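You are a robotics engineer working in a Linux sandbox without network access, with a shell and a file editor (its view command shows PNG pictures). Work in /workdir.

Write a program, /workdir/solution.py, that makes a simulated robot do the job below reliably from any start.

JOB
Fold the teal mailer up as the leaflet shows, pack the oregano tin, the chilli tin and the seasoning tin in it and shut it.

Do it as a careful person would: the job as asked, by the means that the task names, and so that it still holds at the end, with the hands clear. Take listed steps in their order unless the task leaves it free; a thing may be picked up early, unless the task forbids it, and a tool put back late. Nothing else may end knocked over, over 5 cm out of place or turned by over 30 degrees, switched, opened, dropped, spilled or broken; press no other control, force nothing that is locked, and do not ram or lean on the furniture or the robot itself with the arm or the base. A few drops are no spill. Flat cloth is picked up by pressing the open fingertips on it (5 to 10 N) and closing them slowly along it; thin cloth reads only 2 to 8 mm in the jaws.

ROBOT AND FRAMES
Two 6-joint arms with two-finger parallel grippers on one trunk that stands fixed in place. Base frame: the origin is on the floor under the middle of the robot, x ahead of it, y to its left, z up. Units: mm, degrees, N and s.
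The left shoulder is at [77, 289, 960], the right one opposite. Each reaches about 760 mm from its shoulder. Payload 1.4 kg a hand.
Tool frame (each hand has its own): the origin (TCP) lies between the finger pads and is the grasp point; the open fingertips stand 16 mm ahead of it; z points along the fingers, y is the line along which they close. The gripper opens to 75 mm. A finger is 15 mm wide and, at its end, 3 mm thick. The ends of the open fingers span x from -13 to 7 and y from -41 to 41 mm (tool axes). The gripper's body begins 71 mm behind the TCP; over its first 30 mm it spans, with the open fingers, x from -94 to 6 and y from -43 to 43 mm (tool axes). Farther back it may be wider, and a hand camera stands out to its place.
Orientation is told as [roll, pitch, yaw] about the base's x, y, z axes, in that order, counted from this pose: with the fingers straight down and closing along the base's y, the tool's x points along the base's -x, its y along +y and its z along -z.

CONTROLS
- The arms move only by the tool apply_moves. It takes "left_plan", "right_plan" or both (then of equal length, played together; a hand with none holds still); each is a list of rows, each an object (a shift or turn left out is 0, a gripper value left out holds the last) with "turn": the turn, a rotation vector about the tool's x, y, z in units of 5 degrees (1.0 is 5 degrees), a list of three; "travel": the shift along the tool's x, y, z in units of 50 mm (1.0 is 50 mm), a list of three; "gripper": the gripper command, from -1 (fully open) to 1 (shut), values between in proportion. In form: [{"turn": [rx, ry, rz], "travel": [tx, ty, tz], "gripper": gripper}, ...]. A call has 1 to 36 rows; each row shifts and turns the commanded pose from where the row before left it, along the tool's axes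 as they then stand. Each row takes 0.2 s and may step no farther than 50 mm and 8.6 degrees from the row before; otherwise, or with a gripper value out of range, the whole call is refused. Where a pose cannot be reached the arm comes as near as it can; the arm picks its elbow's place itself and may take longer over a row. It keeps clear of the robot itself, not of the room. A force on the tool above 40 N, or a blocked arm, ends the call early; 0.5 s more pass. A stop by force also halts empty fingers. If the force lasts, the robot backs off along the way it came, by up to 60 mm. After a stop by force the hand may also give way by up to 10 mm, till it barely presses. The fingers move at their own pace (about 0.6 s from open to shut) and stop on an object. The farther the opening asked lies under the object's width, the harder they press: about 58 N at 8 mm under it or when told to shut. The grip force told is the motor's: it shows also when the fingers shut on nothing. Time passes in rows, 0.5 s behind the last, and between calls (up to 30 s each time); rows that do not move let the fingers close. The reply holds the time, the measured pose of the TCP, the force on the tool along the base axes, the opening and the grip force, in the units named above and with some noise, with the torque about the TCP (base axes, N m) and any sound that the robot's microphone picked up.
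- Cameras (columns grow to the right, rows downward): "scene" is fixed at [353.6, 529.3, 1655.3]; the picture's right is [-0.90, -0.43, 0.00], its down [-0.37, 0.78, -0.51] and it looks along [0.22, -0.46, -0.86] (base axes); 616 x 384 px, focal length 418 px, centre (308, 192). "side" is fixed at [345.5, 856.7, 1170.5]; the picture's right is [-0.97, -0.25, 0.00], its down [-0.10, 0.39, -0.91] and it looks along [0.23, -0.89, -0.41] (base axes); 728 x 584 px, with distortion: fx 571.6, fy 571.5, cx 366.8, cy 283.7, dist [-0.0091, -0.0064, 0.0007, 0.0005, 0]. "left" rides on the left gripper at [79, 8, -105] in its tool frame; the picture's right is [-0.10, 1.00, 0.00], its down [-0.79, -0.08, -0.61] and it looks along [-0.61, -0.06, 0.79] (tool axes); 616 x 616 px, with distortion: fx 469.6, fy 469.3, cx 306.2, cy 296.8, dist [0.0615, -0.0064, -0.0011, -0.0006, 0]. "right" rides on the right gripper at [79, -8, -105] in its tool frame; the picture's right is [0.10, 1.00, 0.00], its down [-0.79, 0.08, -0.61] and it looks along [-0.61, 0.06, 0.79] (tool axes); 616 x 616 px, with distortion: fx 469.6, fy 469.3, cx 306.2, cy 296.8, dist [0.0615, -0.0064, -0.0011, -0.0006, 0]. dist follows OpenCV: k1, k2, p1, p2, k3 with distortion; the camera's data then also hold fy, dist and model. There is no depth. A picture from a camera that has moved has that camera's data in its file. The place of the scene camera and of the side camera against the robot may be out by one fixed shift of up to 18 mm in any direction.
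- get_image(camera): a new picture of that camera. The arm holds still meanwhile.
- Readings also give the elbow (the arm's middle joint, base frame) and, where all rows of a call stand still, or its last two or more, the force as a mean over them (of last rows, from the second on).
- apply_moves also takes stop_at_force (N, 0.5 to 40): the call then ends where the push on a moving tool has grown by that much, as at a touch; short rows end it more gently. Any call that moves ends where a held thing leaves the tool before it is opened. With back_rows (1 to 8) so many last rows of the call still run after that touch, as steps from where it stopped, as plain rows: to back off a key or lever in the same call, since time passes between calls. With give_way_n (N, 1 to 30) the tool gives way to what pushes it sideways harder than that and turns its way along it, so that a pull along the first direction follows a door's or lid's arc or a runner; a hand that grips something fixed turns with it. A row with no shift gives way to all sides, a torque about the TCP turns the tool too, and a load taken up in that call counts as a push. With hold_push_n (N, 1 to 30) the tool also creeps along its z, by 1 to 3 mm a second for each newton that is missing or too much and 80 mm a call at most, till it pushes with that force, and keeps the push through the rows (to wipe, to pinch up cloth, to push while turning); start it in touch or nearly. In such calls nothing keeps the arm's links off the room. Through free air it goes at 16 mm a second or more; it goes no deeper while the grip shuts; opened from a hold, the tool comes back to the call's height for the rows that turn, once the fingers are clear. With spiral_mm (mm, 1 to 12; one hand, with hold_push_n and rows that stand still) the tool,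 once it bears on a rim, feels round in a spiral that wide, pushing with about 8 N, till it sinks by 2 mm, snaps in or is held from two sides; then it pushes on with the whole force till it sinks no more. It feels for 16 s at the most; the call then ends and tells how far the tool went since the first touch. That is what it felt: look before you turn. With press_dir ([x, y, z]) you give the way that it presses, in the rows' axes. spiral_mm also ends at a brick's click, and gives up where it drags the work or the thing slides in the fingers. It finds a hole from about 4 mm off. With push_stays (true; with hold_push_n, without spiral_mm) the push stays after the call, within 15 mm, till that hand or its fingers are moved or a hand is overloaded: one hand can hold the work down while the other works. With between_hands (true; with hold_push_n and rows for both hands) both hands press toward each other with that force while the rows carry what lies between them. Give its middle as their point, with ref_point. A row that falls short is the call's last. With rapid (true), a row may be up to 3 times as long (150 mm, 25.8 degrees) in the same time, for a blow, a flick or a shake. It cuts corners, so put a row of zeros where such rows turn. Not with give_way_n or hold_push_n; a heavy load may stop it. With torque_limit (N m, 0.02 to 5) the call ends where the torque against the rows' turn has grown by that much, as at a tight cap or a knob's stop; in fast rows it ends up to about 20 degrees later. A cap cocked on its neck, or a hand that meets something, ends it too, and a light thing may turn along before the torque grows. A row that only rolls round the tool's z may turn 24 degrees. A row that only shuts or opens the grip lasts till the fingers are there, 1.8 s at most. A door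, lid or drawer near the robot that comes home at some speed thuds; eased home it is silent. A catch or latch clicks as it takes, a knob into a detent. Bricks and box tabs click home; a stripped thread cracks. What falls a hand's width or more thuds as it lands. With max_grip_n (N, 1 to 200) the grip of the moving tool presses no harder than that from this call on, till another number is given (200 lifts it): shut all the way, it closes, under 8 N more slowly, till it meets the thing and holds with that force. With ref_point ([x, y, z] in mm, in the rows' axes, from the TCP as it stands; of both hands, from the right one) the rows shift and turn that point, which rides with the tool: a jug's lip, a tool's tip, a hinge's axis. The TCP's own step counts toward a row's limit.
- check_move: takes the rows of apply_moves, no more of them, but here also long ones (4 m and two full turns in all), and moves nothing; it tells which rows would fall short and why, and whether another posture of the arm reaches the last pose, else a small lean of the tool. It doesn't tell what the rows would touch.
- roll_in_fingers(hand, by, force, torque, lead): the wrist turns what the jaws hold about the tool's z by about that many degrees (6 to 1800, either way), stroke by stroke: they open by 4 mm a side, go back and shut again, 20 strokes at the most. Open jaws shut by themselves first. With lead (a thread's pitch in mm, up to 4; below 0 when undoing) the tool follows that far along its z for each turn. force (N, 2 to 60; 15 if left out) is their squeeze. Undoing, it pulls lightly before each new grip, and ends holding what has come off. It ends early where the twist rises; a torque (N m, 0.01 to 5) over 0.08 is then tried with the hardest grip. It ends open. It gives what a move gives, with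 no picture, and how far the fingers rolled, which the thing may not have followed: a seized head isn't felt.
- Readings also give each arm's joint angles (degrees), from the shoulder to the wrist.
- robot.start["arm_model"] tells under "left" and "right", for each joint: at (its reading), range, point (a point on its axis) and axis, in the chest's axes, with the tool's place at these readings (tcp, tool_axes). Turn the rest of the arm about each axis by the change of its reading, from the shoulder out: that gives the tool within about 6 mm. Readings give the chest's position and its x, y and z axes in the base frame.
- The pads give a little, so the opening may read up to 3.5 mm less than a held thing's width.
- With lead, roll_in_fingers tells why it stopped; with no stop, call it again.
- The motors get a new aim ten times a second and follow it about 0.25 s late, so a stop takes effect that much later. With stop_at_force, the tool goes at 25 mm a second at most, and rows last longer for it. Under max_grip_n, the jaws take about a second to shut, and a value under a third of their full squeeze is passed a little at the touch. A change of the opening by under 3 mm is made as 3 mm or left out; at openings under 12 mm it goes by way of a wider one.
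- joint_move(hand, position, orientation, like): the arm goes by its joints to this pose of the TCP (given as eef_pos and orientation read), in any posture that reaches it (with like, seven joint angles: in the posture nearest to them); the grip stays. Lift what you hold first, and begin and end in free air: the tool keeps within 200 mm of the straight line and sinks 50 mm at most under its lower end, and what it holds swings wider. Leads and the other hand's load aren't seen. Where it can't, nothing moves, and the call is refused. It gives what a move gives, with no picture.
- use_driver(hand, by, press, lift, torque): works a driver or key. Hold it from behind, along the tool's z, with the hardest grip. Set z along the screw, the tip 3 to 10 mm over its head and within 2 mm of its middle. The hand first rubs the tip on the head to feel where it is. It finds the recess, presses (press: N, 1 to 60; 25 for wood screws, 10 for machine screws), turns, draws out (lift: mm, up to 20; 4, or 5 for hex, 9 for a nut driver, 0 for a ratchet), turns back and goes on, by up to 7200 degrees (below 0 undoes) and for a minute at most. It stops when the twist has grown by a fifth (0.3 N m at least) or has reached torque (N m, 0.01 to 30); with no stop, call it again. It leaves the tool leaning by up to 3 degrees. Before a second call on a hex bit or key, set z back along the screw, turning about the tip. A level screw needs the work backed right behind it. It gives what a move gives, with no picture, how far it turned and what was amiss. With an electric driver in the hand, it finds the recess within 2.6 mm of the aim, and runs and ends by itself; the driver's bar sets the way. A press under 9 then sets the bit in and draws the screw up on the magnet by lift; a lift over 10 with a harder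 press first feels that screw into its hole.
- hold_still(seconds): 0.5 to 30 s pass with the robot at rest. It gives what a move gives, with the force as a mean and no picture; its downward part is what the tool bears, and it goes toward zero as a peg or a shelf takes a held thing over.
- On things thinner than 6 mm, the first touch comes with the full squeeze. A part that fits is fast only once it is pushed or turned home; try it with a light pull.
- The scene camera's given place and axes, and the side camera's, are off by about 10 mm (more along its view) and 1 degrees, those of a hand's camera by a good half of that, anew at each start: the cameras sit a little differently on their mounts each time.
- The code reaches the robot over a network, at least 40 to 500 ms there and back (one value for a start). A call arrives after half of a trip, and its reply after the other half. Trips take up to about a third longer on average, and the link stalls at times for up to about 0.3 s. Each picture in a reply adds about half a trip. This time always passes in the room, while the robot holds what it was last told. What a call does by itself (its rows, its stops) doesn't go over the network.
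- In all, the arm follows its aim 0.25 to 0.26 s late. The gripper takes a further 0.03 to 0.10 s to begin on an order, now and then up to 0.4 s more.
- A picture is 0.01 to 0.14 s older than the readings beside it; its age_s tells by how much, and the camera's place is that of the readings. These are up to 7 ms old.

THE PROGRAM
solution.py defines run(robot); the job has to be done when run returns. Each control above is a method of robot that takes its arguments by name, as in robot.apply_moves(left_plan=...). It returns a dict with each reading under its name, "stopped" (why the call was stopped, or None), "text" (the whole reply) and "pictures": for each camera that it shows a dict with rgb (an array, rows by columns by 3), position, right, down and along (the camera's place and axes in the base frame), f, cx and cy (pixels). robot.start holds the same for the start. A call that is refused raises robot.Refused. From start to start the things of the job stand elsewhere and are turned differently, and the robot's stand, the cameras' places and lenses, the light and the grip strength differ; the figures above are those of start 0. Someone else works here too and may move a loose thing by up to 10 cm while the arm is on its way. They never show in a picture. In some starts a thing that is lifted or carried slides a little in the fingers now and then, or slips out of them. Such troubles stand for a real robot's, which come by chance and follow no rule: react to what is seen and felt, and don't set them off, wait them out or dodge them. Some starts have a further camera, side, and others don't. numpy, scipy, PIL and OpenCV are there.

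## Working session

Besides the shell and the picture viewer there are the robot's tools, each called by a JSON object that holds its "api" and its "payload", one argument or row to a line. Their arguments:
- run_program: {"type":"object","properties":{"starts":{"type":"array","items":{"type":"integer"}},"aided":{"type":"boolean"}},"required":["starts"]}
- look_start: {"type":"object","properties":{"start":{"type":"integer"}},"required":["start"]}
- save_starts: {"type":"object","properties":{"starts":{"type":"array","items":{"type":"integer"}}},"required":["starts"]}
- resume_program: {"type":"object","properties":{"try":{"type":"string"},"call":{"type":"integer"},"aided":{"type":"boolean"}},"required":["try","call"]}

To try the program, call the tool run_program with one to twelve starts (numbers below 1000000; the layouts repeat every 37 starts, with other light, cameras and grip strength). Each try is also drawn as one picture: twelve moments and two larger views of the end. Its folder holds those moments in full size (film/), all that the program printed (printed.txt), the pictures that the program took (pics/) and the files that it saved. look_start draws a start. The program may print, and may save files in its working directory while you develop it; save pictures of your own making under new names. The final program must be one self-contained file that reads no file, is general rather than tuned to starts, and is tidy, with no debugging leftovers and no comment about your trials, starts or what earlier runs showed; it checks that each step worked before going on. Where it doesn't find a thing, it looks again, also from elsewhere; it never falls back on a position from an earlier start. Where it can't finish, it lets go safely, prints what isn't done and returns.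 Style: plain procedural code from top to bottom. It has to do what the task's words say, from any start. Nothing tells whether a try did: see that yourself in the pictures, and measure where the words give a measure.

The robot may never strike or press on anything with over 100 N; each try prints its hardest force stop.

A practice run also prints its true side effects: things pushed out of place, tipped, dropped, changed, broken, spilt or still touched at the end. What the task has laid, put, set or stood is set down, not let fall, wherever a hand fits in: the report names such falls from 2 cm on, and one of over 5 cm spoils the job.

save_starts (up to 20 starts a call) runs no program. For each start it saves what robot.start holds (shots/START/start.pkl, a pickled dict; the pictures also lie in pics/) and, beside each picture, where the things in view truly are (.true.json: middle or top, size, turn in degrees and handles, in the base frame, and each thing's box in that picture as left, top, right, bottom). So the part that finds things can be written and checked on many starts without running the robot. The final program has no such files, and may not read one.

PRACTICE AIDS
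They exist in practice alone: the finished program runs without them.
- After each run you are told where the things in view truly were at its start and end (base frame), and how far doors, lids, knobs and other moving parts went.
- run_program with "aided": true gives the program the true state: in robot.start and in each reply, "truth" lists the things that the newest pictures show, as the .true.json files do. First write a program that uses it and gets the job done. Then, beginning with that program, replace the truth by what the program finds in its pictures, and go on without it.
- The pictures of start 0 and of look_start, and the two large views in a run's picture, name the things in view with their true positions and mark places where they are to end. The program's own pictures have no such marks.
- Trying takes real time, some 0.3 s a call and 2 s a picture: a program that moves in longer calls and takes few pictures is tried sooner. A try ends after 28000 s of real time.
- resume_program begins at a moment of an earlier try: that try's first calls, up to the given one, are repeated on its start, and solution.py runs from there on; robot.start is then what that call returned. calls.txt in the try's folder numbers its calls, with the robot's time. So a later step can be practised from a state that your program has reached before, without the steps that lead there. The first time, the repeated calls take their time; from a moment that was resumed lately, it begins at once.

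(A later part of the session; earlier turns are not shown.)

```bash
cd /workdir; cat src/f_sides.py
```

```text
# ---------------------------------------------------------------- the ears and the side walls

def holding_path(point, axes):
    """Where a hand that grips a wall at a point comes from, where it is, and where it aims when it presses down."""
    return [step_to(point + 60 * Z, axes), step_to(point, axes), step_to(point - 50 * axes[:, 2] * (1, 1, 0), axes)]


def gripping_path(hand, wall):
    """How a hand takes the front wall, there also upright, or the side wall at its own end."""
    s = -SIDE[hand]
    if wall == 'side':
        return holding_path(A(95 * s, -18, 40), tool_axes(lean(Y, 36), -Y))
    x, slant = (62, 32) if wall == 'front' else (30, 5)
    return holding_path(A(x * s, -59, 38), tool_axes(lean(-s * X, slant), s * X))


def follow_holder():
    """Takes the mailer's place from where the hand that holds it has got to."""
    hand, point, axes, force = S['holder']
    tip, now = tip_now(hand, force=-force * Z)
    spin, (origin, F) = turn_of(now @ axes.T)[2], mailer_frame()
    S['place'] = np.r_[(origin + F @ (tip - Rz(spin) @ point))[:2], S['place'][2] + spin]
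    S['rest'] = reading(hand)


def grip_wall(hand, wall):
    """Takes a standing wall between the fingers; the other hand then lets go of the mailer."""
    path = gripping_path(hand, wall)
    point, axes = path[1]['point'], path[1]['axes']
    thinnest, thickest = (6, 13) if wall == 'side' else (.8, 6)
    if 'holder' in S:
        make_way(hand, [path])
    for _ in range(4):
        top = point if wall == 'side' else on('front', {}, point[0], -112, CARD / 2) * (1, 1, 0) + point[2] * Z
        place = S['place']
        hover(hand, top + 60 * Z, axes, opening(40))
        if 'holder' not in S and look(hand, slack=(2., .7)) and apart(S['place'], place) > 14:
            continue
        sweep({hand: [step_to(top, axes, rows=5), step_to(point, axes, opening(16), rows=4), step_to(point, axes, SHUT, rows=4)]})
        if thinnest < S['reply'][hand + '_width'] < thickest:
            break
        sweep({hand: [step_to(point, axes, opening(40), rows=4), step_to(point + 60 * Z, axes)]})
        look_side(hand, {'front': 3.})
    else:
        raise GiveUp('the %s wall cannot be gripped' % wall)
    miss = (tip_now(hand)[0] - point) * (1, 1, 0)
    if 'holder' in S:
        drop_wall()
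    S['holder'] = hand, point + miss - miss @ axes[:, 1] * axes[:, 1], axes, 0
    S['angles']['front'] = 90
    follow_holder()


def press_down(force, lift=0.):
    """Presses the held mailer on the table, or lifts it."""
    hand, point, axes, before = S['holder']
    sweep({hand: [step_to(point + lift * Z, axes, rows=4, force=-press * Z) for press in (min(force, before), force)]})
    S['holder'] = hand, point, axes, force
    if S['reply'][hand + '_width'] < .8:
        raise GiveUp('the mailer has slipped out of the fingers')
    if not lift:
        follow_holder()


def carry(way):
    """Slides the held mailer along a way."""
    hand, point, axes, _ = S['holder']
    press_down(0, 5)
    move({hand: [(*in_room(point + 5 * Z, axes, place=place), None) for place in way]}, step=12., swing=4.)
    S['place'] = way[-1]
    press_down(3)


def drop_wall():
    """Lets go of the wall that is held."""
    press_down(0)
    hand, point, axes, _ = S.pop('holder')
    del S['rest']
    sweep({hand: [step_to(point, axes, opening(34), rows=3), step_to(point + 45 * Z - 10 * axes[:, 2], axes)]})


def carrying_ways(places, grip):
    """For each of many places, the best of a straight and some bowed ways there, and the room on it for the mailer and its holder."""
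    shares, rim = np.linspace(0, 1, 15)[:, None], card_points(S['angles'])
    bows = np.array([(0, 0, 0), (0, 40, 0), (-40, 0, 0), (-50, 50, 0), (30, 60, 0)])[:, None, None]
    ways = S['place'] + shares * (places - S['place'])[:, None] + bows * sin(180 * shares)
    rooms = np.array([[room_for(bowed, rim) + 4 for bowed in ways], reach(S['holder'][0], ways.reshape(-1, 3), grip).reshape(ways.shape[:3]) + 10])
    least = (rooms.min(-1) - np.minimum(rooms[..., 0] - 14, 0)).min(0).clip(None, 14)
    return ways[least.argmax(0), np.arange(len(places))], least.max(0)


def make_way(hand, plans, then={}):
    """Slides the held mailer to where a hand can best follow one of these plans and, if it can be, what comes then; tells which."""
    holder, point, axes, _ = S['holder']
    places, grip = np.r_[S['place'][None], PLACES], holding_path(point, axes)
    base = fitness(places, {holder: grip}).clip(None, 14)
    rooms = np.array([np.minimum(base, reach(hand, places, plan)) for plan in plans])
    liking = 7 * (np.arange(len(places)) == 0) - .012 * apart(places, S['place'])
    liking += sum(.6 * reach(next_hand, places, plan).clip(0, 12) for next_hand, plan in then.items())
    few = np.argsort(-rooms.max(0) - liking)[:250]
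    ways, room = carrying_ways(places[few], grip)
    best = np.argmax(np.minimum(rooms.max(0)[few], room) + liking[few])
    LOG('make_way', hand, rooms[:, few[best]].argmax(), places[few[best]], '%.1f way %.1f' % (rooms[:, few[best]].max(), room[best]), (ways[best][7] - (ways[best][0] + ways[best][-1]) / 2)[:2].round(), __import__('inspect').stack()[1].function)
    if few[best]:
        park(OTHER[holder])
        carry(ways[best])
        look_side(OTHER[holder], {})
    return rooms[:, few[best]].argmax()


def take_hold(hand, wall, stopgap):
    """Takes a wall in a hand, unless it has one; where there is no room for that, another grip moves the mailer first."""
    path = gripping_path(hand, wall)
    if 'holder' not in S and reach(hand, S['place'][None], path)[0] < 0:
        grip_wall(*stopgap)
        if stopgap[0] == hand:
            make_way(hand, [path])
            drop_wall()
    if 'holder' not in S or S['holder'][0] != hand:
        grip_wall(hand, wall)


def look_side(hand, free, guesses=({},)):
    """Looks down on the hand's own end of the mailer."""
    inspect(hand, A(-70 * SIDE[hand], 10, 40), A(.3 * SIDE[hand], .25, -.9), {'back': 3., 'lid': 4., **free}, guesses, (3., 1.2))


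# The hand's rake, slew and slant at -10, 40, 90 and 150 degrees of an ear, when it is upright and when it lies low.
EAR_POSTURES = {'front': ([(0, 18, 20)] * 4, [(0, -38, 46), (0, -35, 46), (0, -15, 46), (0, 3, 46)]),
                'back': ([(12, 18, 28), (6, 14, 28), (14, 10, 24), (22, 0, 12)], [(0, 5, 46), (0, 0, 46), (3, -28, 46), (22, -35, 28)])}


def ear_path(hand, wall, angles, low, rest=-48):
    """The way of a fingertip on the outer face of an ear that springs toward an angle of rest."""
    s, name = -SIDE[hand], wall + ' ear ' + hand[0].upper()
    path = []
    for angle in angles:
        rake, slew, slant = (np.interp(angle, (-10, 40, 90, 150), column) for column in zip(*EAR_POSTURES[wall][low]))
        axes = Rx(rake) @ Rz(s * slew) @ tool_axes(lean(-s * X, slant), -Y if low else -s * X)
        normal = inward(name, {wall: 88, name: angle})
        point = on(name, {wall: 88, name: angle}, *((132 * s, 82) if wall == 'back' else (135 * s, -82)), -1.5)
        path.append(step_to(point, axes, SHUT, 2, np.clip((angle - rest) / 22, 0, .8 + abs(angle) / 55) * normal, TIP + 5 * X * np.clip(3 * axes[:, 0] @ normal, -1, 1)))
    return path


def beside(hand, w, height=0.):
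    """A waypoint moved out to the hand's own side, clear of the ears and wings."""
    return {**w, 'point': A(-190 * SIDE[hand], w['point'][1], w['point'][2] + height), 'force': np.zeros(3), 'rows': 1}


def fold_ear(hand, wall, end):
    """Folds an ear far in and holds it there, so that it springs back to about square."""
    name = wall + ' ear ' + hand[0].upper()
    start = S['angles'][name] if not -13 < S['angles'][name] < 40 else -13

    def plans(low):
        way_in = ear_path(hand, wall, (min(start - 25, 55),), low, start)
        way_out = ear_path(hand, wall, np.linspace(end, 60, 5), low, 85)
        return ([beside(hand, way_in[0], 70), beside(hand, way_in[0])] + way_in, ear_path(hand, wall, np.linspace(start + 8, end, 10 if start < 40 else 6), low, start - 15),
                way_out + [beside(hand, way_out[-1]), beside(hand, way_out[-1], 70)])

    way_in, path, way_out = plans(make_way(hand, [sum(plans(low), []) for low in (False, True)]))
    press_down(14)
    hover(hand, way_in[0]['point'], way_in[0]['axes'], SHUT, way_in[0]['at'])
    braced(hand, way_in)
    swing(hand, path, 6)
    call('hold_still', seconds=5)
    braced(hand, way_out)
    S['angles'][name] = 88


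def roll_path(hand, y=-22, shut=False):
    """The way of the fingers that raise a side wall and roll it over: one follows the inner wall, one backs the outer."""
    s, side = -SIDE[hand], hand[0].upper()
    stages = np.array([(10, 4, 52), (25, 12, 52), (38, 20, 50), (51, 27, 48), (64, 34, 46), (77, 42, 44), (88, 52, 40), (90, 70, 32),
                       (90, 88, 23), (90, 105, 15), (90, 122, 9), (90, 138, 4), (90, 153, 1), (90, 167, 0)], float)
    path = []
    for outer, roll, slope in stages:
        angles = {'outer ' + side: outer, 'top ' + side: roll / 2, 'inner ' + side: roll / 2}
        point, normal = on('inner ' + side, angles, 211 * s, y, -1), inward('inner ' + side, angles)
        width = np.interp(outer, (38, 64), (0, 0 if shut else 60)) if outer < 80 else (103 - s * point[0]) / cos(slope)
        axes = Rx(np.interp(slope, (5, 35), (12, 0))) @ tool_axes(lean(-s * X, slope), -Y)
        force = (1.2 + roll / 45) * normal
        force -= s * X * max(0, 220 + s * np.cross(point - 98 * s * X, force)[1]) / 60 * (roll > 80)
        path.append(step_to(point, axes, opening(width), 2, force, fingertip(axes, width, -s * X)))
    return path


def lift_side(hand):
    """Goes under the side wall while the other hand lifts the mailer, and bends it up far enough to stay off the table."""
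    s, path = -SIDE[hand], roll_path(hand, shut=True)[:5]
    under = [step_to((x * s, -26, z), path[0]['axes'], SHUT, rows) for x, z, rows in ((262, 70, 1), (258, 8, 1), (216, 6, 4))]
    make_way(hand, [under + path])
    hover(hand, under[0]['point'], under[0]['axes'])
    press_down(0, 34)
    sweep({hand: under})
    press_down(12)
    swing(hand, path, 6)
    braced(hand, [step_to(w['point'], w['axes'], rows=2) for w in path[:0:-1]] + [step_to((255 * s, -22, 60), path[0]['axes'])])


def nudging_path(hand, angles, x=124):
    """The way of a fingertip behind a wing of the lid, while the back wall has these angles."""
    s = -SIDE[hand]
    return [step_to(on('wing ' + hand[0].upper(), {'back': back}, x * s, 195, -2), tool_axes(lean(-s * X, 50), -Y), SHUT, 2, at=TIP + 5 * X) for back in angles]


def right_back_wall(hand, end):
    """Swings the back wall upright by pushing on a wing of the lid from behind."""
    start = S['angles']['back']
    w = nudging_path(hand, [start - 14], 175)[0]
    path = nudging_path(hand, (start - 14, start, 90, (90 + end) / 2, end, end, (90 + end) / 2, 90, 80, 70)) + nudging_path(hand, [70], 180)
    make_way(hand, [[w] + path], {hand: sum(rolling_plans(hand), [])})
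    press_down(12)
    hover(hand, w['point'], w['axes'])
    braced(hand, path)


def rolling_plans(hand):
    """The way to a side wall, the way that rolls it over, and its end.  A wall that has curled is raised from behind."""
    s, side, path = -SIDE[hand], hand[0].upper(), roll_path(hand)[1:]
    way_in = [step_to((x * s, -22, z), path[0]['axes'], SHUT, rows) for x, z, rows in ((255, 70, 1), (245, 40, 1), (200, 40, 3))]
    end = [step_to((85 * s, -22, z), path[-1]['axes'], opening(38)) for z in (5, 85)]
    if S['angles'].get('outer ' + side, 0) > 75:
        return end[1:] * 2, [], end
    if S['angles'].get('top ' + side, 0) + S['angles'].get('inner ' + side, 0) > 70:
        name, axes = 'outer ' + side, tool_axes(lean(-s * X, 40), -Y)
        path = [step_to(on(name, {name: angle}, 146 * s, -22, -1), axes, opening(70), 2, angle / 22 * inward(name, {name: angle}), fingertip(axes, 68, s * X))
                for angle in np.linspace(S['angles'][name], 90, 5)] + path[-6:]
        way_in = [beside(hand, path[0], 40), beside(hand, path[0])]
    return way_in, path, end


def tabs_home():
    return S['heard'].count('click') > 1


def roll_side(hand):
    """Rolls the raised side wall over the ears, squeezes its tabs over their slots and strokes them in."""
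    s, (way_in, path, end) = -SIDE[hand], rolling_plans(hand)
    at = lambda x, z, width, rows, down=0: step_to((x * s, -22, z), end[0]['axes'], opening(width), rows, -down * Z)
    make_way(hand, [way_in + path + end])
    press_down(12)
    hover(hand, way_in[0]['point'], way_in[0]['axes'], way_in[0]['grip'], way_in[0]['at'])
    braced(hand, way_in[1:])
    swing(hand, path, 7)
    for attempt in range(3):
        braced(hand, [at(85, 20, 38, 3), at(85, 7, 38, 5, 3 + 3 * attempt)])
        if tip_now(hand)[0][2] > 35:
            break
        for width in (22, 12, 0):
            braced(hand, [at(101 - max(width, 12) / 2, 8, width, 4)])
        if S['reply'][hand + '_width'] < 12:
            x, width = s * tip_now(hand)[0][0], 9.5
            for _ in range(5):
                if not tabs_home():
                    braced(hand, [at(x, 8, 18, 2), at(x, 26, 18, 4)])
                    braced(hand, [at(x, 26, width, 4)])
                    wide = S['reply'][hand + '_width'] - 9.2
                    braced(hand, [at(x, 8, width, 8, 4)])
                    width = np.clip(width - wide, 5.5, 10)
            break
    braced(hand, [at(95, max(tip_now(hand)[0][2], 8), 34, 3)])
    braced(hand, [at(96, 85, 34, 1)])


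def seat_tabs(hand):
    """Presses on the top of a rolled side wall till its tabs are home."""
    axes, point = roll_path(hand)[-1]['axes'], A(-93.5 * SIDE[hand], -10, 66)
    hover(hand, point + 25 * Z, axes)
    braced(hand, [step_to(point + height * Z, axes, rows=4, force=-force * Z) for height, force in ((0, 0), (0, 16), (0, 16), (0, 0), (25, 0))])


def fold_ears(hand):
    """Folds in both ears at the hand's own end of the mailer, so far that the side wall can rise beside them."""
    ears = {wall: wall + ' ear ' + hand[0].upper() for wall in ('front', 'back')}
    ends, least = {'front': 156, 'back': 152}, {'front': 85, 'back': 76}
    for attempt in range(7):
        wall = next((wall for wall in ears if S['angles'][ears[wall]] < least[wall] - 3 * (attempt > 3)), None)
        if wall is None:
            return
        fold_ear(hand, wall, ends[wall])
        ends[wall] = min(ends[wall] + 5, 166)
        look_side(hand, {**dict.fromkeys(ears.values(), 6.), ears[wall]: 8.}, [{ears[wall]: angle} for angle in (0, 45, 70, 90)])
    raise GiveUp('the %s ears do not stay in' % hand)


def build_side(hand):
    """Rolls the side wall at the hand's own end over the ears, with the back wall upright so that its ear stays under it."""
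    side = hand[0].upper()
    outer, top, inner = (name + side for name in ('outer ', 'top ', 'inner '))
    free, rolled = dict.fromkeys((outer, top, inner), 6.), lambda *angles: dict(zip((outer, top, inner), angles))
    S['heard'], nudges, seatings = '', 0, 0
    for _ in range(12):
        if S['angles'].get(outer, 0) < 14:
            fold_ears(hand)
            lift_side(hand)
            look_side(hand, {**free, 'front ear ' + side: 5.}, [rolled(0, 0, 0), rolled(20, 4, 4), rolled(35, 8, 8)])
        elif S['angles']['back'] < (84 if nudges < 2 else 80):
            nudges += 1
            right_back_wall(hand, 100 + 5 * min(nudges, 3))
            look_side(hand, {}, [{'back': angle} for angle in (75, 85, 92)])
        else:
            nudges = 0
            roll_side(hand)
            if not tabs_home():
                look_side(hand, free, [rolled(90, 80, 100), rolled(55, 25, 25), rolled(55, 45, 50), rolled(30, 8, 8)])
            if tabs_home() or S['angles'][outer] > 75:
                S['angles'].update({**rolled(90, 80, 100), 'front ear ' + side: 90, 'back ear ' + side: 90})
                seat_tabs(hand)
                seatings += 1
                if tabs_home() or seatings > 2:
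                    return
    raise GiveUp('the %s side wall does not lock' % hand)
```

```bash
cd /workdir; cat src/x_debug.py; cat tools/mk.sh tools/final.sh tools/l.sh tools/env.py; cat /tmp/t5.py; sed -n 1,75p src/b_vision.py
```

```text
import pickle, os, json
np.set_printoptions(precision=1, suppress=True, linewidth=220)
_LOG = open('log.txt', 'w')
DBG = {'n': 0, 'T': {}, 'pic': 0}
def LOG(*a): print(*a, file=_LOG, flush=True)
SHORT = {'front wall': 'front', 'back wall': 'back', 'lid': 'lid', 'tuck flap': 'tuck'}
for _w, _c in (('right', 'R'), ('left', 'L')):
    SHORT.update({_w + ' front ear': 'fe' + _c, _w + ' back ear': 'be' + _c, _w + ' outer wall': 'out' + _c, _w + ' wall top': 'top' + _c,
                  _w + ' inner wall': 'in' + _c, _w + ' lid wing': 'w' + _c, _w + ' wing': 'w' + _c})
def truth_line():
    T = DBG['T']; m = T.get('')
    if m is None: return ''
    return 'M%s y%.0f t%.0f ' % (np.int32(m['centre']), m['yaw'], m['tilt']) + ' '.join('%s%s%.0f' % (n, '=' if t['n'] == DBG['n'] else '~', t['now']) for n, t in sorted(T.items()) if 'now' in t and abs(t['now']) > 1.5)
class Spy:
    def __init__(self, robot):
        self.r = robot; self.start = robot.start; self.Refused = robot.Refused; self.note(robot.start)
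    def note(self, r):
        for t in r.get('truth', []):
            n = t['name'].replace('teal mailer', '').strip(); DBG['T'][SHORT.get(n, n)] = dict(t, n=DBG['n'])
    def __getattr__(self, name):
        def call(**k):
            with open('trace.pkl', 'ab') as f: pickle.dump((DBG['n'], {a: b for a, b in S.items() if a in ('aim', 'place', 'angles', 'holder', 'rest', 'tins')}), f)
            t = __import__('time').time(); r = getattr(self.r, name)(**k); DBG['wait'] = DBG.get('wait', 0) + __import__('time').time() - t
            DBG['n'] += 1; self.note(r)
            if name == 'apply_moves' and 'place' in S and not DBG.get('quiet'):
                F = mailer_frame()[1]; out = []; old = S['reply']; S['reply'] = r
                for h in HANDS:
                    if h + '_plan' in k: out.append('%s%s F%s w%.1f g%.0f' % (h[0].upper(), tip_now(h, DBG.get('at', TIP))[0], (F.T @ A(*r[h + '_force'])).round(0), r[h + '_width'], r[h + '_grasp_force']))
                S['reply'] = old
                bad = ' '.join(l for l in r['text'].split('\n') if 'reach' in l or 'stopped' in l or 'sound' in l or 'heard' in l or 'click' in l)
                LOG('#%d t%.0f' % (DBG['n'], r['time']), *out, '|', truth_line(), bad[:200])
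            elif 'heard' in r['text']: LOG('#%d' % DBG['n'], name, [l for l in r['text'].split('\n') if 'heard' in l])
            return r
        return call
def overlay(view, fit=None, k=0, text=''):
    pic, eye, axes, _ = view
    im = np.ascontiguousarray(pic['rgb'][:, :, ::-1]).copy()
    place, angles = (fit['place'], fit['angles']) if fit else (S['place'], S['angles'])
    if fit: eye, axes = fit['cameras'][k]
    o, F = mailer_frame(place)
    e = visible_edges(pic, F.T @ (eye - o), F.T @ axes, angles); off, found, hidden = find_edges(pic, e, 3)
    for uv, of, f, hd in zip(e['uv'], off, found, hidden):
        cv2.circle(im, tuple(np.int32(uv * 16)), 22, (0, 255, 0) if f and abs(of) < 1.5 else (255, 128, 0) if hd else (0, 0, 255), -1, cv2.LINE_AA, 4)
    cv2.putText(im, text, (4, im.shape[0] - 8), 0, .55, (0, 0, 0), 3); cv2.putText(im, text, (4, im.shape[0] - 8), 0, .55, (255, 255, 255), 1)
    return im
def save_state(tag):
    pickle.dump({k: v for k, v in S.items() if k not in ('robot', 'reply')}, open('state_%s.pkl' % tag, 'wb')); LOG('STATE', tag, 'call', DBG['n'])
def load_state(robot, path, n=0):
    DBG['n'] = n; begin(Spy(robot)); S.update(pickle.load(open(path, 'rb')))
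    if 'pose' in vars(robot): robot.pose = dict(S['aim']); DBG['follow'] = 1
def load_at(robot, run, n):
    import glob
    folder = glob.glob('/workdir/runs/%s*' % run)[0]
    load_state(robot, max(glob.glob(folder + '/state_*.pkl'), key=os.path.getmtime), n)
    f = open(folder + '/trace.pkl', 'rb')
    while True:
        k, small = pickle.load(f)
        if k == n: break
    S.pop('holder', 0), S.pop('rest', 0), S.update(small); save_state('loaded')
def show(*cams):
    if not DBG.get('show'): return
    for c in cams: S['robot'].get_image(camera=c)
    LOG('#%d pic' % DBG['n'], cams, truth_line())
def SEEN(views, fit, *more):
    pickle.dump({'views': [({k: a for k, a in v[0].items() if k not in ('teal', 'light', 'card', 'robot', 'rgb')}, *v[1:]) for v in views], 'jpgs': [cv2.imencode('.jpg', v[0]['rgb'][..., ::-1], [1, 97, cv2.IMWRITE_JPEG_SAMPLING_FACTOR, cv2.IMWRITE_JPEG_SAMPLING_FACTOR_444])[1] for v in views], 'place': S['place'], 'more': more,
                 'truth': {n: t['now'] for n, t in DBG['T'].items() if 'now' in t}, 'by': [f.function for f in __import__('inspect').stack()[2:6]], 'fit': fit}, open('look_%03d.pkl' % DBG['n'], 'wb'))
    for k, v in enumerate(views):
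        cv2.imwrite('fit_%03d_%d.jpg' % (DBG['n'], k), overlay(v, fit, k, '#%d %d/%d' % (DBG['n'], fit['good'], fit['seen'])))
    o, F = mailer_frame()
    LOG('#%d look %d/%d m%d' % (DBG['n'], fit['good'], fit['seen'], fit.get('mismatch', 0)), np.r_[(F.T @ A(*(fit['place'] - S['place'])[:2], 0))[:2], fit['place'][2] - S['place'][2]], 'sd', fit['place doubt'],
        ' '.join('%s=%.0f(%.1f)' % (n, fit['angles'][n], d) for n, d in fit['doubt'].items()), '|', truth_line())
def regauge():
    shift = np.mean([S['error'][h][18:20] for h in HANDS], 0)
    for h in HANDS: S['error'][h][18:20] -= shift
    S['place'][:2] -= shift
def refind(cams):
    views = [snap(c) for c in cams]
    _, x, y, yaw = match_blank(views, S['place'][:2], 60, S['place'][2] + np.arange(-30, 31, 2), 4.)
    fit = fit_mailer(views, A(x, y, yaw), S['angles']); SEEN(views, fit); S['place'] = fit['place']
def truth_room(tray, leaflet, edge):
    n = int(2 * GRID[1] / CELL) + 1; free = np.ones((n, n), np.uint8)
    P = lambda xy: np.int32((xy - GRID[0] + GRID[1]) / CELL)
    cv2.fillPoly(free, [P(placed(A(*tray), np.array([[60, 125], [60, -125], [-60, -125], [-60, 125.]])))], 0)
    free[:, P(A(leaflet, 0))[0]:] = 0; free[P(A(0, 560))[1]:] = 0
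    set_room(free == 0, CELLS[..., 0] > leaflet); S['edge'] = edge
def overview(hand='left'):
    c = placed(S['place'], A(0, 50)[None])[0]
    out = unit(np.r_[c - shoulder(hand)[:2], 0]); R = tool_axes(lean(out, 25), -out)
    fly(hand, np.r_[c, TABLE + 190], R, SHUT); refind([hand])
def truth_angles():
    names = {'fe': 'front ear ', 'be': 'back ear ', 'out': 'outer ', 'top': 'top ', 'in': 'inner ', 'w': 'wing '}
    for n, t in DBG['T'].items():
        if 'now' in t: S['angles'][n if n in PANELS else names[n[:-1]] + n[-1]] = t['now']
def DRAW(views):
    layers = []
    for own in views.values():
        for pic, eye, axes, _ in own:
            im = top_view(pic, eye, axes, pic['rgb'][..., ::-1], *GRID, CELL, TABLE); ok = top_view(pic, eye, axes, 1 - pic['robot'], *GRID, CELL, TABLE) > .99
            im[~ok] = np.nan; layers.append(im)
    import warnings; warnings.simplefilter('ignore')
    im = np.nan_to_num(np.nanmedian(layers, 0)); im[S['room'][0] < 0] = im[S['room'][0] < 0] * .6 + A(0, 0, 100); im[S['room'][1] < 0] = im[S['room'][1] < 0] * .6 + A(100, 0, 0)
    im[:, abs(CELLS[0, :, 0] - S['edge']) < 2] = (0, 255, 0); cv2.imwrite('map.png', np.uint8(im[::-1]))
NAMES = 'bearings layout back front sideR sideL pack wingR wingL tuck shut'.split()
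RESUMES = {}
def RESUME(robot):
    DBG['t'] = __import__('time').time()
    if robot.start['time'] < 5:
        begin(Spy(robot)); return 0
    load_at(robot, RESUMES['run'], RESUMES['call']); return NAMES.index(RESUMES['step'])
def STEP_DONE(k):
    import time
    LOG('OK %s #%d %.0fs wait %.0f cpu %.0f' % (NAMES[k], DBG['n'], time.time() - DBG['t'], DBG.get('wait', 0), time.process_time())); save_state(NAMES[k]); DBG['t'] = time.time()
def SHOW_TRUTH():
    if DBG['T']: print(truth_line())
def SPOIL(path):
    if DBG.get('spoil') and int(abs(S['robot'].start['left_eef_pos'][0])) % 5 < DBG.pop('spoil') and len(path) > 1:
        LOG('SPOILT'); return [{**closing_path([(70, 118, 0)])[0], 'grip': OPEN}]
    return path
#!/bin/bash
# debug build: mk.sh [experiment]
cd /workdir; cat src/[a-w]_*.py src/x_debug.py $1 > solution.py; python3 -m py_compile solution.py
#!/bin/bash
# tidy build
cd /workdir; cat src/[a-w]_*.py | grep -v -E '^\s*(LOG|SEEN|DRAW|save_state|STEP_DONE|SHOW_TRUTH|done = RESUME)\(' > ${1:-solution.py}; python3 -m py_compile ${1:-solution.py}; grep -n "DBG\|truth\|__import__\|LOG" ${1:-solution.py}
#!/bin/bash
# usage: l.sh RUN [from-stage] [to-stage] -- log without moves ; L=1 keeps the moves
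d=$(ls -d /workdir/runs/$1* | head -1); a=${2:+/===== $2\$/}; b=${3:+/===== $3\$/}
sed -n "${a:-1},${b:-\$}p" $d/log.txt | if [ -n "$L" ]; then grep -v 'STATE'; else grep -v '^#[0-9]* t[0-9]\|   aim\| pic \|STATE\|   fly.* lack [0-2] '; fi | sed 's/ sd \[[^]]*\]//; s/  */ /g' | cut -c1-${W:-200}
import runpy,os,numpy as np
os.makedirs('/tmp/mock',exist_ok=True); os.chdir('/tmp/mock')
G=runpy.run_path('/workdir/solution.py'); G=G['run'].__globals__
globals().update(G)
exec(open('/workdir/tools/env.py').read())
import pickle
def at(run,n):
    import glob,os
    S.update(pickle.load(open(max(glob.glob('/workdir/runs/%s/state_*.pkl'%run),key=os.path.getmtime),'rb')))
    f=open('/workdir/runs/%s/trace.pkl'%run,'rb')
    while True:
        k,s=pickle.load(f)
        if k==n: break
    S.update(s)
at('066_start33',255)
print(S['error']['right'][:12])
for w in nudging_path('right',[52],175)+nudging_path('right',(52,66,90,105)):
    p,R=in_room(w['point'],w['axes'],w['at'])
    print(p,inverse('right',p,R),inverse('right',*reading_for('right',p,R))[0])


# ---------------------------------------------------------------- the mailer and how it is seen

CARD = 2.9
TABLE = 740.

def mirrored(half):
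    return half + [(-x, y) for x, y in reversed(half)]

# name: (parent, a point of the crease, crease axis, outline), in the flat blank's own frame
PANELS = {
    'floor': (None, (0, 59), (-1, 0), [(98.3, -59), (98.3, 59), (-98.3, 59), (-98.3, -59)]),
    'front': ('floor', (0, -59), (-1, 0), mirrored([(4, -111.8), (8, -114.5), (11, -122), (95.6, -122), (95.6, -59)])),
    'back': ('floor', (0, 59), (1, 0), mirrored([(95.6, 59), (95.6, 122)])),
    'lid': ('back', (0, 122), (1, 0), mirrored([(87, 122), (87, 236.2)])),
    'tuck': ('lid', (0, 236.2), (1, 0), mirrored([(82, 236.2), (82, 272), (79.5, 282), (72, 289.5), (62, 292)])),
}
for _side, _s in (('R', 1), ('L', -1)):
    for _name, _parent, _x, _outline in (
            ('front ear', 'front', 95, [(95, -120), (125, -118), (150, -104), (150, -64), (148, -62), (95, -62)]),
            ('back ear', 'back', 95, [(95, 62), (148, 62), (150, 64), (150, 104), (125, 118), (95, 120)]),
            ('outer', 'floor', 98.3, [(98.3, -60.5), (161.4, -60.5), (161.4, 60.5), (98.3, 60.5)]),
            ('top', 'outer ' + _side, 161.4, [(161.4, -56.5), (168, -56.5), (168, 56.5), (161.4, 56.5)]),
            ('inner', 'top ' + _side, 168, [(168, -56.3), (229.5, -53.5), (229.5, 53.5), (168, 56.3)]),
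            ('wing', 'lid', 87, [(87, 124), (100, 127.5), (110, 133), (120, 142), (130, 155), (140.5, 173),
                                 (140.5, 210.5), (87, 229)])):
        PANELS[_name + ' ' + _side] = (_parent, (_s * _x, 0), (0, -_s), [(_s * x, y) for x, y in _outline][::_s])
SLOTS = [[(x - 2.2, y - 12), (x - 2.2, y + 12), (x + 2.2, y + 12), (x + 2.2, y - 12)]
         for x in (-91.7, 91.7) for y in (-31, 31)]


def edge_samples(name, spacing=5.):
    """Points along a panel's rim, their outward normals, and whether the rim is cut there or a crease."""
    others = [np.float32(v[3]) for k, v in PANELS.items() if k == PANELS[name][0] or v[0] == name]
    points, normals, cut = [], [], []
    for loop in [PANELS[name][3]] + (SLOTS if name == 'floor' else []):
        for a, b in zip(np.array(loop, float), np.roll(np.array(loop, float), -1, 0)):
            count = max(1, int(np.linalg.norm(b - a) / spacing))
            normal = unit([b[1] - a[1], a[0] - b[0]])
            for k in range(count):
                p = a + (b - a) * (k + .5) / count
                points.append([*p, 0])
                normals.append([*normal, 0])
                cut.append(all(cv2.pointPolygonTest(o, tuple(p + .4 * normal), False) < 0 for o in others))
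    return np.array(points), np.array(normals), np.array(cut)


def face_samples(name):
    """Points all over a panel."""
    outline = np.float32(PANELS[name][3])
    low, high = outline.min(0), outline.max(0)
    inner = [(x, y, 0) for x in np.arange(low[0] + 3, high[0], 7.) for y in np.arange(low[1] + 3, high[1], 7.)
             if cv2.pointPolygonTest(outline, (float(x), float(y)), False) > 0]
    return np.r_[inner, EDGES[name][0]]


EDGES = {name: edge_samples(name) for name in PANELS}
FACES = {name: face_samples(name) for name in PANELS}


def panel_poses(angles):
    """Each panel's turn and shift, from its middle plane in the flat blank to the mailer's frame."""
    poses = {None: (np.eye(3), A(0, 0, CARD / 2))}
    for name, (parent, point, axis, _) in PANELS.items():
        R, t = poses[parent]
        fold = turn(A(*axis, 0) * angles.get(name, 0.))
        poses[name] = (R @ fold, t + R @ (A(*point, 0) - fold @ A(*point, 0)))
    del poses[None]
    return poses


def pixels(pic, P):
    """Pixels of points given in the camera's axes."""
    z = np.maximum(P[..., 2], 1.)
```

```bash
cd /workdir; python3 tools/rolls.py '06[567]'; cat tools/rolls.py
```

```text
065_start18 R nud [83/-14, 84/-10] vis 84 true 84 front 90 clicks [18, 18] | L nud [] vis 88 true 89 front 89 clicks [15, 15]
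065_start21 R nud [84/-15] vis 84 true 84 front 90 clicks [15, 15] | L nud [] vis 87 true 88 front 89 clicks [15, 15]
065_start22 R nud [83/-13, 85/-4] vis 84 true 85 front 90 clicks [18, 18] | L nud [] vis 88 true 89 front 89 clicks [15, 15]
065_start23 
065_start24 R nud [83/-17, 85/-4] vis 85 true 85 front 90 clicks [20, 20] | L nud [] vis 88 true 89 front 89 clicks [15, 15]
065_start25 R nud [82/-12, 83/0] vis 83 true 84 front 90 clicks [15, 15] | L nud [] vis 87 true 88 front 89 clicks [15, 15]
065_start26 R nud [85/-15] vis 86 true 85 front 90 clicks [21, 21] | L nud [] vis 88 true 88 front 89 clicks [15, 15]
065_start27 R nud [83/-18, 84/-18] vis 84 true 84 front 90 clicks [15, 15] | L nud [] vis 87 true 88 front 89 clicks [15, 15]
065_start28 R nud [84/-15] vis 84 true 84 front 90 clicks [17, 17] | L nud [] vis 88 true 89 front 88 clicks [14, 14]
065_start29 R nud [84/-15, 86/-5] vis 85 true 84 front 90 clicks [14, 14] | L nud [] vis 88 true 89 front 89 clicks [14, 14]
065_start30 R nud [83/-11, 83/-6] vis 84 true 83 front 90 clicks [17, 17] | L nud [] vis 88 true 89 front 89 clicks [15, 15]
065_start4 R nud [82/-16, 82/-11] vis 81 true 82 front 90 clicks [15, 15] | L nud [] vis 87 true 88 front 89 clicks [15, 15]
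066_start1 
066_start10 R nud [84/-15, 85/-9] vis 85 true 85 front 90 clicks [15, 15] | L nud [] vis 88 true 88 front 90 clicks [15, 15]
066_start23 
066_start31 R nud [82/-12, 82/-12] vis 82 true 82 front 90 clicks [] | L nud [82/-12, 82/-12] vis 88 true 89 front 88 clicks [15, 15]
066_start32 R nud [82/-16, 82/-8] vis 81 true 82 front 89 clicks [33, 33] | L nud [] vis 88 true 89 front 90 clicks [15, 15]
066_start33 R nud [68/-15, 68/-15] vis 68 true 68 front 90 clicks []
066_start34 
066_start35 R nud [83/-13, 84/-6] vis 85 true 84 front 89 clicks [21, 21] | L nud [] vis 87 true 89 front 89 clicks [15, 15]
066_start36 R nud [83/-13, 84/-4] vis 83 true 84 front 90 clicks [23, 23] | L nud [] vis 88 true 89 front 89 clicks [15, 15]
066_start7 R nud [85/-6] vis 85 true 85 front 90 clicks [27, 27] | L nud [] vis 88 true 88 front 90 clicks [14, 14]
067_start1 R nud [83/-14, 84/-8] vis 85 true 84 front 90 clicks [15, 15] | L nud [] vis 88 true 88 front 90 clicks [15, 15]
067_start23 R nud [84/-19] vis 85 true 84 front 90 clicks [23, 23] | L nud [] vis 87 true 89 front 90 clicks [18, 18]
067_start33 R nud [83/-17, 84/-8] vis 83 true 84 front 90 clicks [18, 18] | L nud [] vis 87 true 89 front 89 clicks [15, 15]
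067_start34 R nud [83/-13, 84/-4] vis 83 true 84 front 90 clicks [21, 21] | L nud [] vis 87 true 88 front 90 clicks [15, 15]
067_start37 R nud [84/-18, 85/-10] vis 84 true 85 front 90 clicks [15, 15] | L nud [] vis 88 true 89 front 89 clicks [18, 18]
067_start39 R nud [84/-13, 84/-11] vis 84 true 84 front 90 clicks [18, 18] | L nud [] vis 88 true 89 front 90 clicks [15, 15]
067_start50 R nud [84/-14, 84/-12] vis 84 true 84 front 90 clicks [] | L nud [84/-12] vis 87 true 88 front 90 clicks [15, 15]
067_start52 R nud [83/-14, 84/-10] vis 84 true 84 front 90 clicks [15, 15] | L nud [] vis 88 true 88 front 90 clicks [14, 14]
067_start57 R nud [81/-14, 82/-12] vis 84 true 82 front 92 clicks []
067_start63 R nud [84/-14, 84/-14] vis 85 true 84 front 89 clicks [21, 21] | L nud [] vis 87 true 89 front 89 clicks [18, 18]
"""usage: rolls.py PATTERN -- back wall before each first roll, and number of strokes till the clicks"""
import re,glob,sys
for d in sorted(glob.glob('/workdir/runs/%s_start*'%sys.argv[1])):
    L=open(d+'/log.txt').read().split('\n'); out=[]; seen=set(); nud=[]
    for i,l in enumerate(L):
        if l.endswith('right_back_wall'):
            k=next(j for j in range(i+1,len(L)) if L[j].startswith('make_way') or L[j].startswith('FAILED') or j==len(L)-1); lk=[x for x in L[i:k] if ' look ' in x][-1]
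            g=lambda n:(re.search(r'\|.* %s[=~](-?\d+)'%n,lk) or [0,'0'])[1]
            nud.append('%s/%s'%(g('back'),g('lid')))
        if l.endswith('roll_side') and l.split()[1] not in seen:
            seen.add(l.split()[1]); s=l.split()[1][0].upper()
            k=next(j for j in range(i+1,len(L)) if L[j].startswith('make_way') or L[j].startswith('OK') or j==len(L)-1)
            mv=[x for x in L[i:k] if re.match(r'#\d+ t',x)]; first=next(j for j,x in enumerate(mv) if re.search('out%s.(89|90)'%s,x))
            vis=re.search(r'back=(\d+)',[x for x in L[:L.index(mv[first])] if ' look ' in x][-1])[1]
            cl=[j-first for j,x in enumerate(mv) for _ in range(x.count('click'))]
            t=lambda n,x:re.search(n+r'[=~](-?\d+)',x)[1]
            out.append('%s nud %s vis %s true %s front %s clicks %s'%(s,nud,vis,t('back',mv[first]),t('front',mv[first]),cl)); nud=[]
    print(d[14:],' | '.join(out).replace("'",''))
```

```bash
cd /workdir; W=230 tools/l.sh 067_start50 sideR sideL; echo; W=230 tools/l.sh 066_start31 sideR sideL
```

```text
===== sideR
#191 look 92/106 m205 [ 0.5 -0.5 -0. ] | M[422 127 741] y-7 t0 back=71 beL=-10 beR~-10 feL=-12 feR=-12 front=87 lid=-17
make_way right 1 [425. 120. -67.] 14.0 way 14.0 [0. 0.] fold_ear
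#200 look 246/321 m273 [ 0.7 -0.6 0.5] back=70(0.5) lid=-15(1.2) | M[419 123 742] y-67 t0 back=71 beL=-10 beR~-10 feL=-12 feR=-12 front=89 lid=-17
#219 look 248/261 m536 [-2.6 -1.1 -0.2] back=72(0.7) lid=-18(1.3) front ear R=91(0.8) back ear R=-12(1.5) | M[418 124 742] y-68 t0 back=71 beL=-10 beR~-10 feL=-12 feR=92 front=90 lid=-17
make_way right 1 [425. 120. -95.] 14.0 way 14.0 [0. 0.] fold_ear
#227 look 318/359 m416 [-1.8 1.1 -0.3] back=71(0.5) lid=-16(0.8) | M[419 125 742] y-96 t0 back=72 beL=-10 beR~-10 feL=-12 feR=92 front=90 lid=-17
#246 look 274/321 m485 [ 0.4 -1.9 -0.8] back=67(0.6) lid=-16(1.3) front ear R=92(0.9) back ear R=86(0.6) | M[418 126 742] y-97 t0 back=67 beL=-10 beR=86 feL=-12 feR=92 front=90 lid~-17
make_way right 0 [395. 195. -88.] 14.0 way 14.0 [0. 0.] lift_side
#254 look 324/350 m388 [-0.7 1.5 0.6] back=66(0.6) lid=-15(0.9) | M[390 197 742] y-88 t0 back=68 beL=-10 beR=86 feL=-12 feR=92 front=90 lid~-17
#268 look 273/319 m343 [-1.3 0.2 0. ] back=67(0.6) lid=-14(1.1) outer R=32(0.9) top R=3(4.1) inner R=4(4.2) front ear R=92(0.9) | M[389 201 742] y-88 t0 back=68 beL=-9 beR~86 feL=-12 feR=92 front=90 lid~-17 outR~34
make_way right 0 [380. 180. -95.] 14.0 way 14.0 [0. 0.] right_back_wall
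#276 look 303/342 m459 [1.4 0.4 0.4] back=67(0.5) lid=-15(0.9) | M[377 182 742] y-95 t0 back=69 beL=-9 beR=86 feL=-12 feR=92 front=89 lid~-17 outR~34
#283 look 216/310 m268 [-1. 0.4 -0.2] back=83(0.6) lid=-13(1.0) | M[376 182 742] y-96 t0 back=84 beL=-9 beR~86 feL=-12 feR=92 front=90 lid=-14 outR~34
make_way right 0 [383.8 183.1 -95.4] 13.5 way 14.0 [0. 0.] right_back_wall
#290 look 215/306 m254 [ 1.6 -1.3 -0.6] back=84(0.6) lid=-11(0.9) | M[375 182 742] y-96 t0 back=84 beL=-9 beR~86 feL=-12 feR=92 front=90 lid=-12 outR~34
make_way right 0 [383.3 182.7 -95.9] 13.4 way 14.0 [0. 0.] roll_side
#331 look 170/264 m292 [0.3 0.6 0.2] back=83(0.6) lid=-13(1.3) outer R=50(0.8) top R=51(4.3) inner R=56(4.7) | M[374 182 742] y-96 t0 back=84 beL=-9 beR~86 feL=-12 feR~90 front=90 inR=63 lid=-13 outR~52 topR~52
make_way right 0 [383.2 182.3 -96. ] 13.0 way 14.0 [0. 0.] right_back_wall
#338 look 167/267 m271 [-2.1 0.4 0.4] back=85(0.8) lid=-14(1.3) | M[374 182 742] y-96 t0 back=84 beL=-9 beR~86 feL=-12 feR~90 front=90 inR=63 lid=-12 outR~52 topR~52
make_way right 0 [382.4 183.2 -96. ] 12.8 way 14.0 [0. 0.] roll_side
OK sideR #363 675s wait 1064 cpu 77
===== sideL

===== sideR
#181 look 66/108 m240 [ 0.1 -1. -0.2] | M[425 87 741] y-14 t0 back=70 beL=-7 beR~-7 feL=-14 feR=-14 front=88 lid=-15
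make_way left 0 [440. 90. -39.] 14.0 way 14.0 [0. 0.] take_hold
#190 look 207/317 m725 [-8. 1.2 0.4] back=69(1.1) lid=-14(2.8) | M[453 94 742] y-39 t0 back=70 beL=-7 beR~-7 feL=-14 feR=-14 front=89 lid=-15
#194 look 59/125 m203 [ 6.4 1.9 -1.5] | M[453 94 741] y-39 t0 back=70 beL=-7 beR~-7 feL=-14 feR=-14 front=88 lid=-15
make_way right 1 [425. 90. -67.] 14.0 way 14.0 [0. 0.] fold_ear
#203 look 270/309 m202 [ 2.9 -0.5 0.6] back=70(0.6) lid=-16(1.4) | M[443 87 741] y-66 t0 back=70 beL=-7 beR~-7 feL=-14 feR=-14 front=89 lid=-15
#222 look 204/231 m492 [-3.1 -1.7 0.3] back=70(0.7) lid=-17(1.5) front ear R=97(1.0) back ear R=-6(1.2) | M[443 87 742] y-66 t0 back=70 beL=-7 beR~-7 feL=-14 feR=98 front=90 lid=-15
make_way right 1 [425. 90. -95.] 14.0 way 14.0 [0. 0.] fold_ear
#230 look 300/376 m376 [ 2.9 -1.1 -0. ] back=70(0.6) lid=-15(1.1) | M[443 85 742] y-95 t0 back=70 beL=-7 beR~-7 feL=-14 feR=98 front=89 lid=-15
#249 look 270/304 m237 [ 1.1 -3. -0.3] back=67(0.6) lid=-15(1.2) front ear R=97(1.0) back ear R=86(0.6) | M[442 84 742] y-96 t0 back=67 beL=-7 beR~86 feL=-14 feR=98 front=90 lid~-15
make_way right 0 [395. 165. -95.] 14.0 way 14.0 [0. 0.] lift_side
#257 look 328/397 m474 [ 2.3 2.6 -0.1] back=66(0.6) lid=-13(0.9) | M[416 162 741] y-95 t0 back=67 beL=-7 beR=86 feL=-14 feR=98 front=89 lid=-15
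#271 look 305/339 m520 [-2. -1.4 0.5] back=67(0.6) lid=-15(1.2) outer R=30(0.9) top R=7(4.1) inner R=1(4.3) front ear R=97(0.7) | M[414 165 742] y-95 t0 back=68 beL=-7 beR~86 feL=-14 feR=98 front=90 lid~-15 outR~33
make_way right 0 [394.9 165.1 -94.9] 14.0 way 14.0 [0. 0.] right_back_wall
#278 look 215/301 m421 [ 1.5 1.3 -0.4] back=82(0.7) lid=-14(1.2) | M[414 165 742] y-95 t0 back=82 beL=-7 beR~86 feL=-14 feR~98 front=90 lid=-12 outR~33
make_way right 0 [396.2 164.4 -95.2] 14.0 way 14.0 [0. 0.] right_back_wall
#285 look 235/329 m423 [ 0.5 -0.9 -0.3] back=82(0.6) lid=-13(1.0) | M[413 164 742] y-95 t0 back=82 beL=-7 beR~86 feL=-14 feR~98 front=90 lid=-12 outR~33
make_way right 0 [395.3 164.1 -95.5] 14.0 way 14.0 [0. 0.] roll_side
#326 look 203/297 m394 [ 1.1 2.4 -0. ] back=80(0.5) lid=-11(0.9) outer R=52(0.4) top R=49(4.0) inner R=59(4.3) | M[413 164 742] y-96 t0 back=82 beL=-7 beR~86 feL=-14 feR~90 front=90 inR=66 lid=-13 outR~52 topR~48
make_way right 0 [397.3 163.2 -95.8] 14.0 way 14.0 [0. 0.] right_back_wall
#333 look 159/252 m345 [-1.3 -0.9 0.4] back=81(0.6) lid=-11(1.0) | M[413 164 742] y-95 t0 back=82 beL=-7 beR~86 feL=-14 feR~90 front=90 inR=66 lid=-12 outR~52 topR~48
make_way right 0 [396.3 163.2 -95.5] 14.0 way 14.0 [0. 0.] right_back_wall
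#340 look 164/261 m372 [-0.5 -1.1 -0.1] back=82(0.6) lid=-11(1.0) | M[413 164 742] y-96 t0 back=82 beL=-7 beR~86 feL=-14 feR~90 front=90 inR=66 lid~-12 outR~52 topR~48
make_way right 0 [395.2 163.6 -95.6] 14.0 way 14.0 [0. 0.] roll_side
#379 look 188/269 m413 [-0. 2. -0.3] back=82(0.6) lid=-11(0.9) outer R=88(0.6) top R=80(5.9) inner R=100(6.0) | M[413 164 742] y-95 t0 back=83 beL=-7 beR~90 feL=-14 feR~90 front=90 inR~102 lid=-12 outR~90 topR=77
OK sideR #381 982s wait 1356 cpu 74
===== sideL
```

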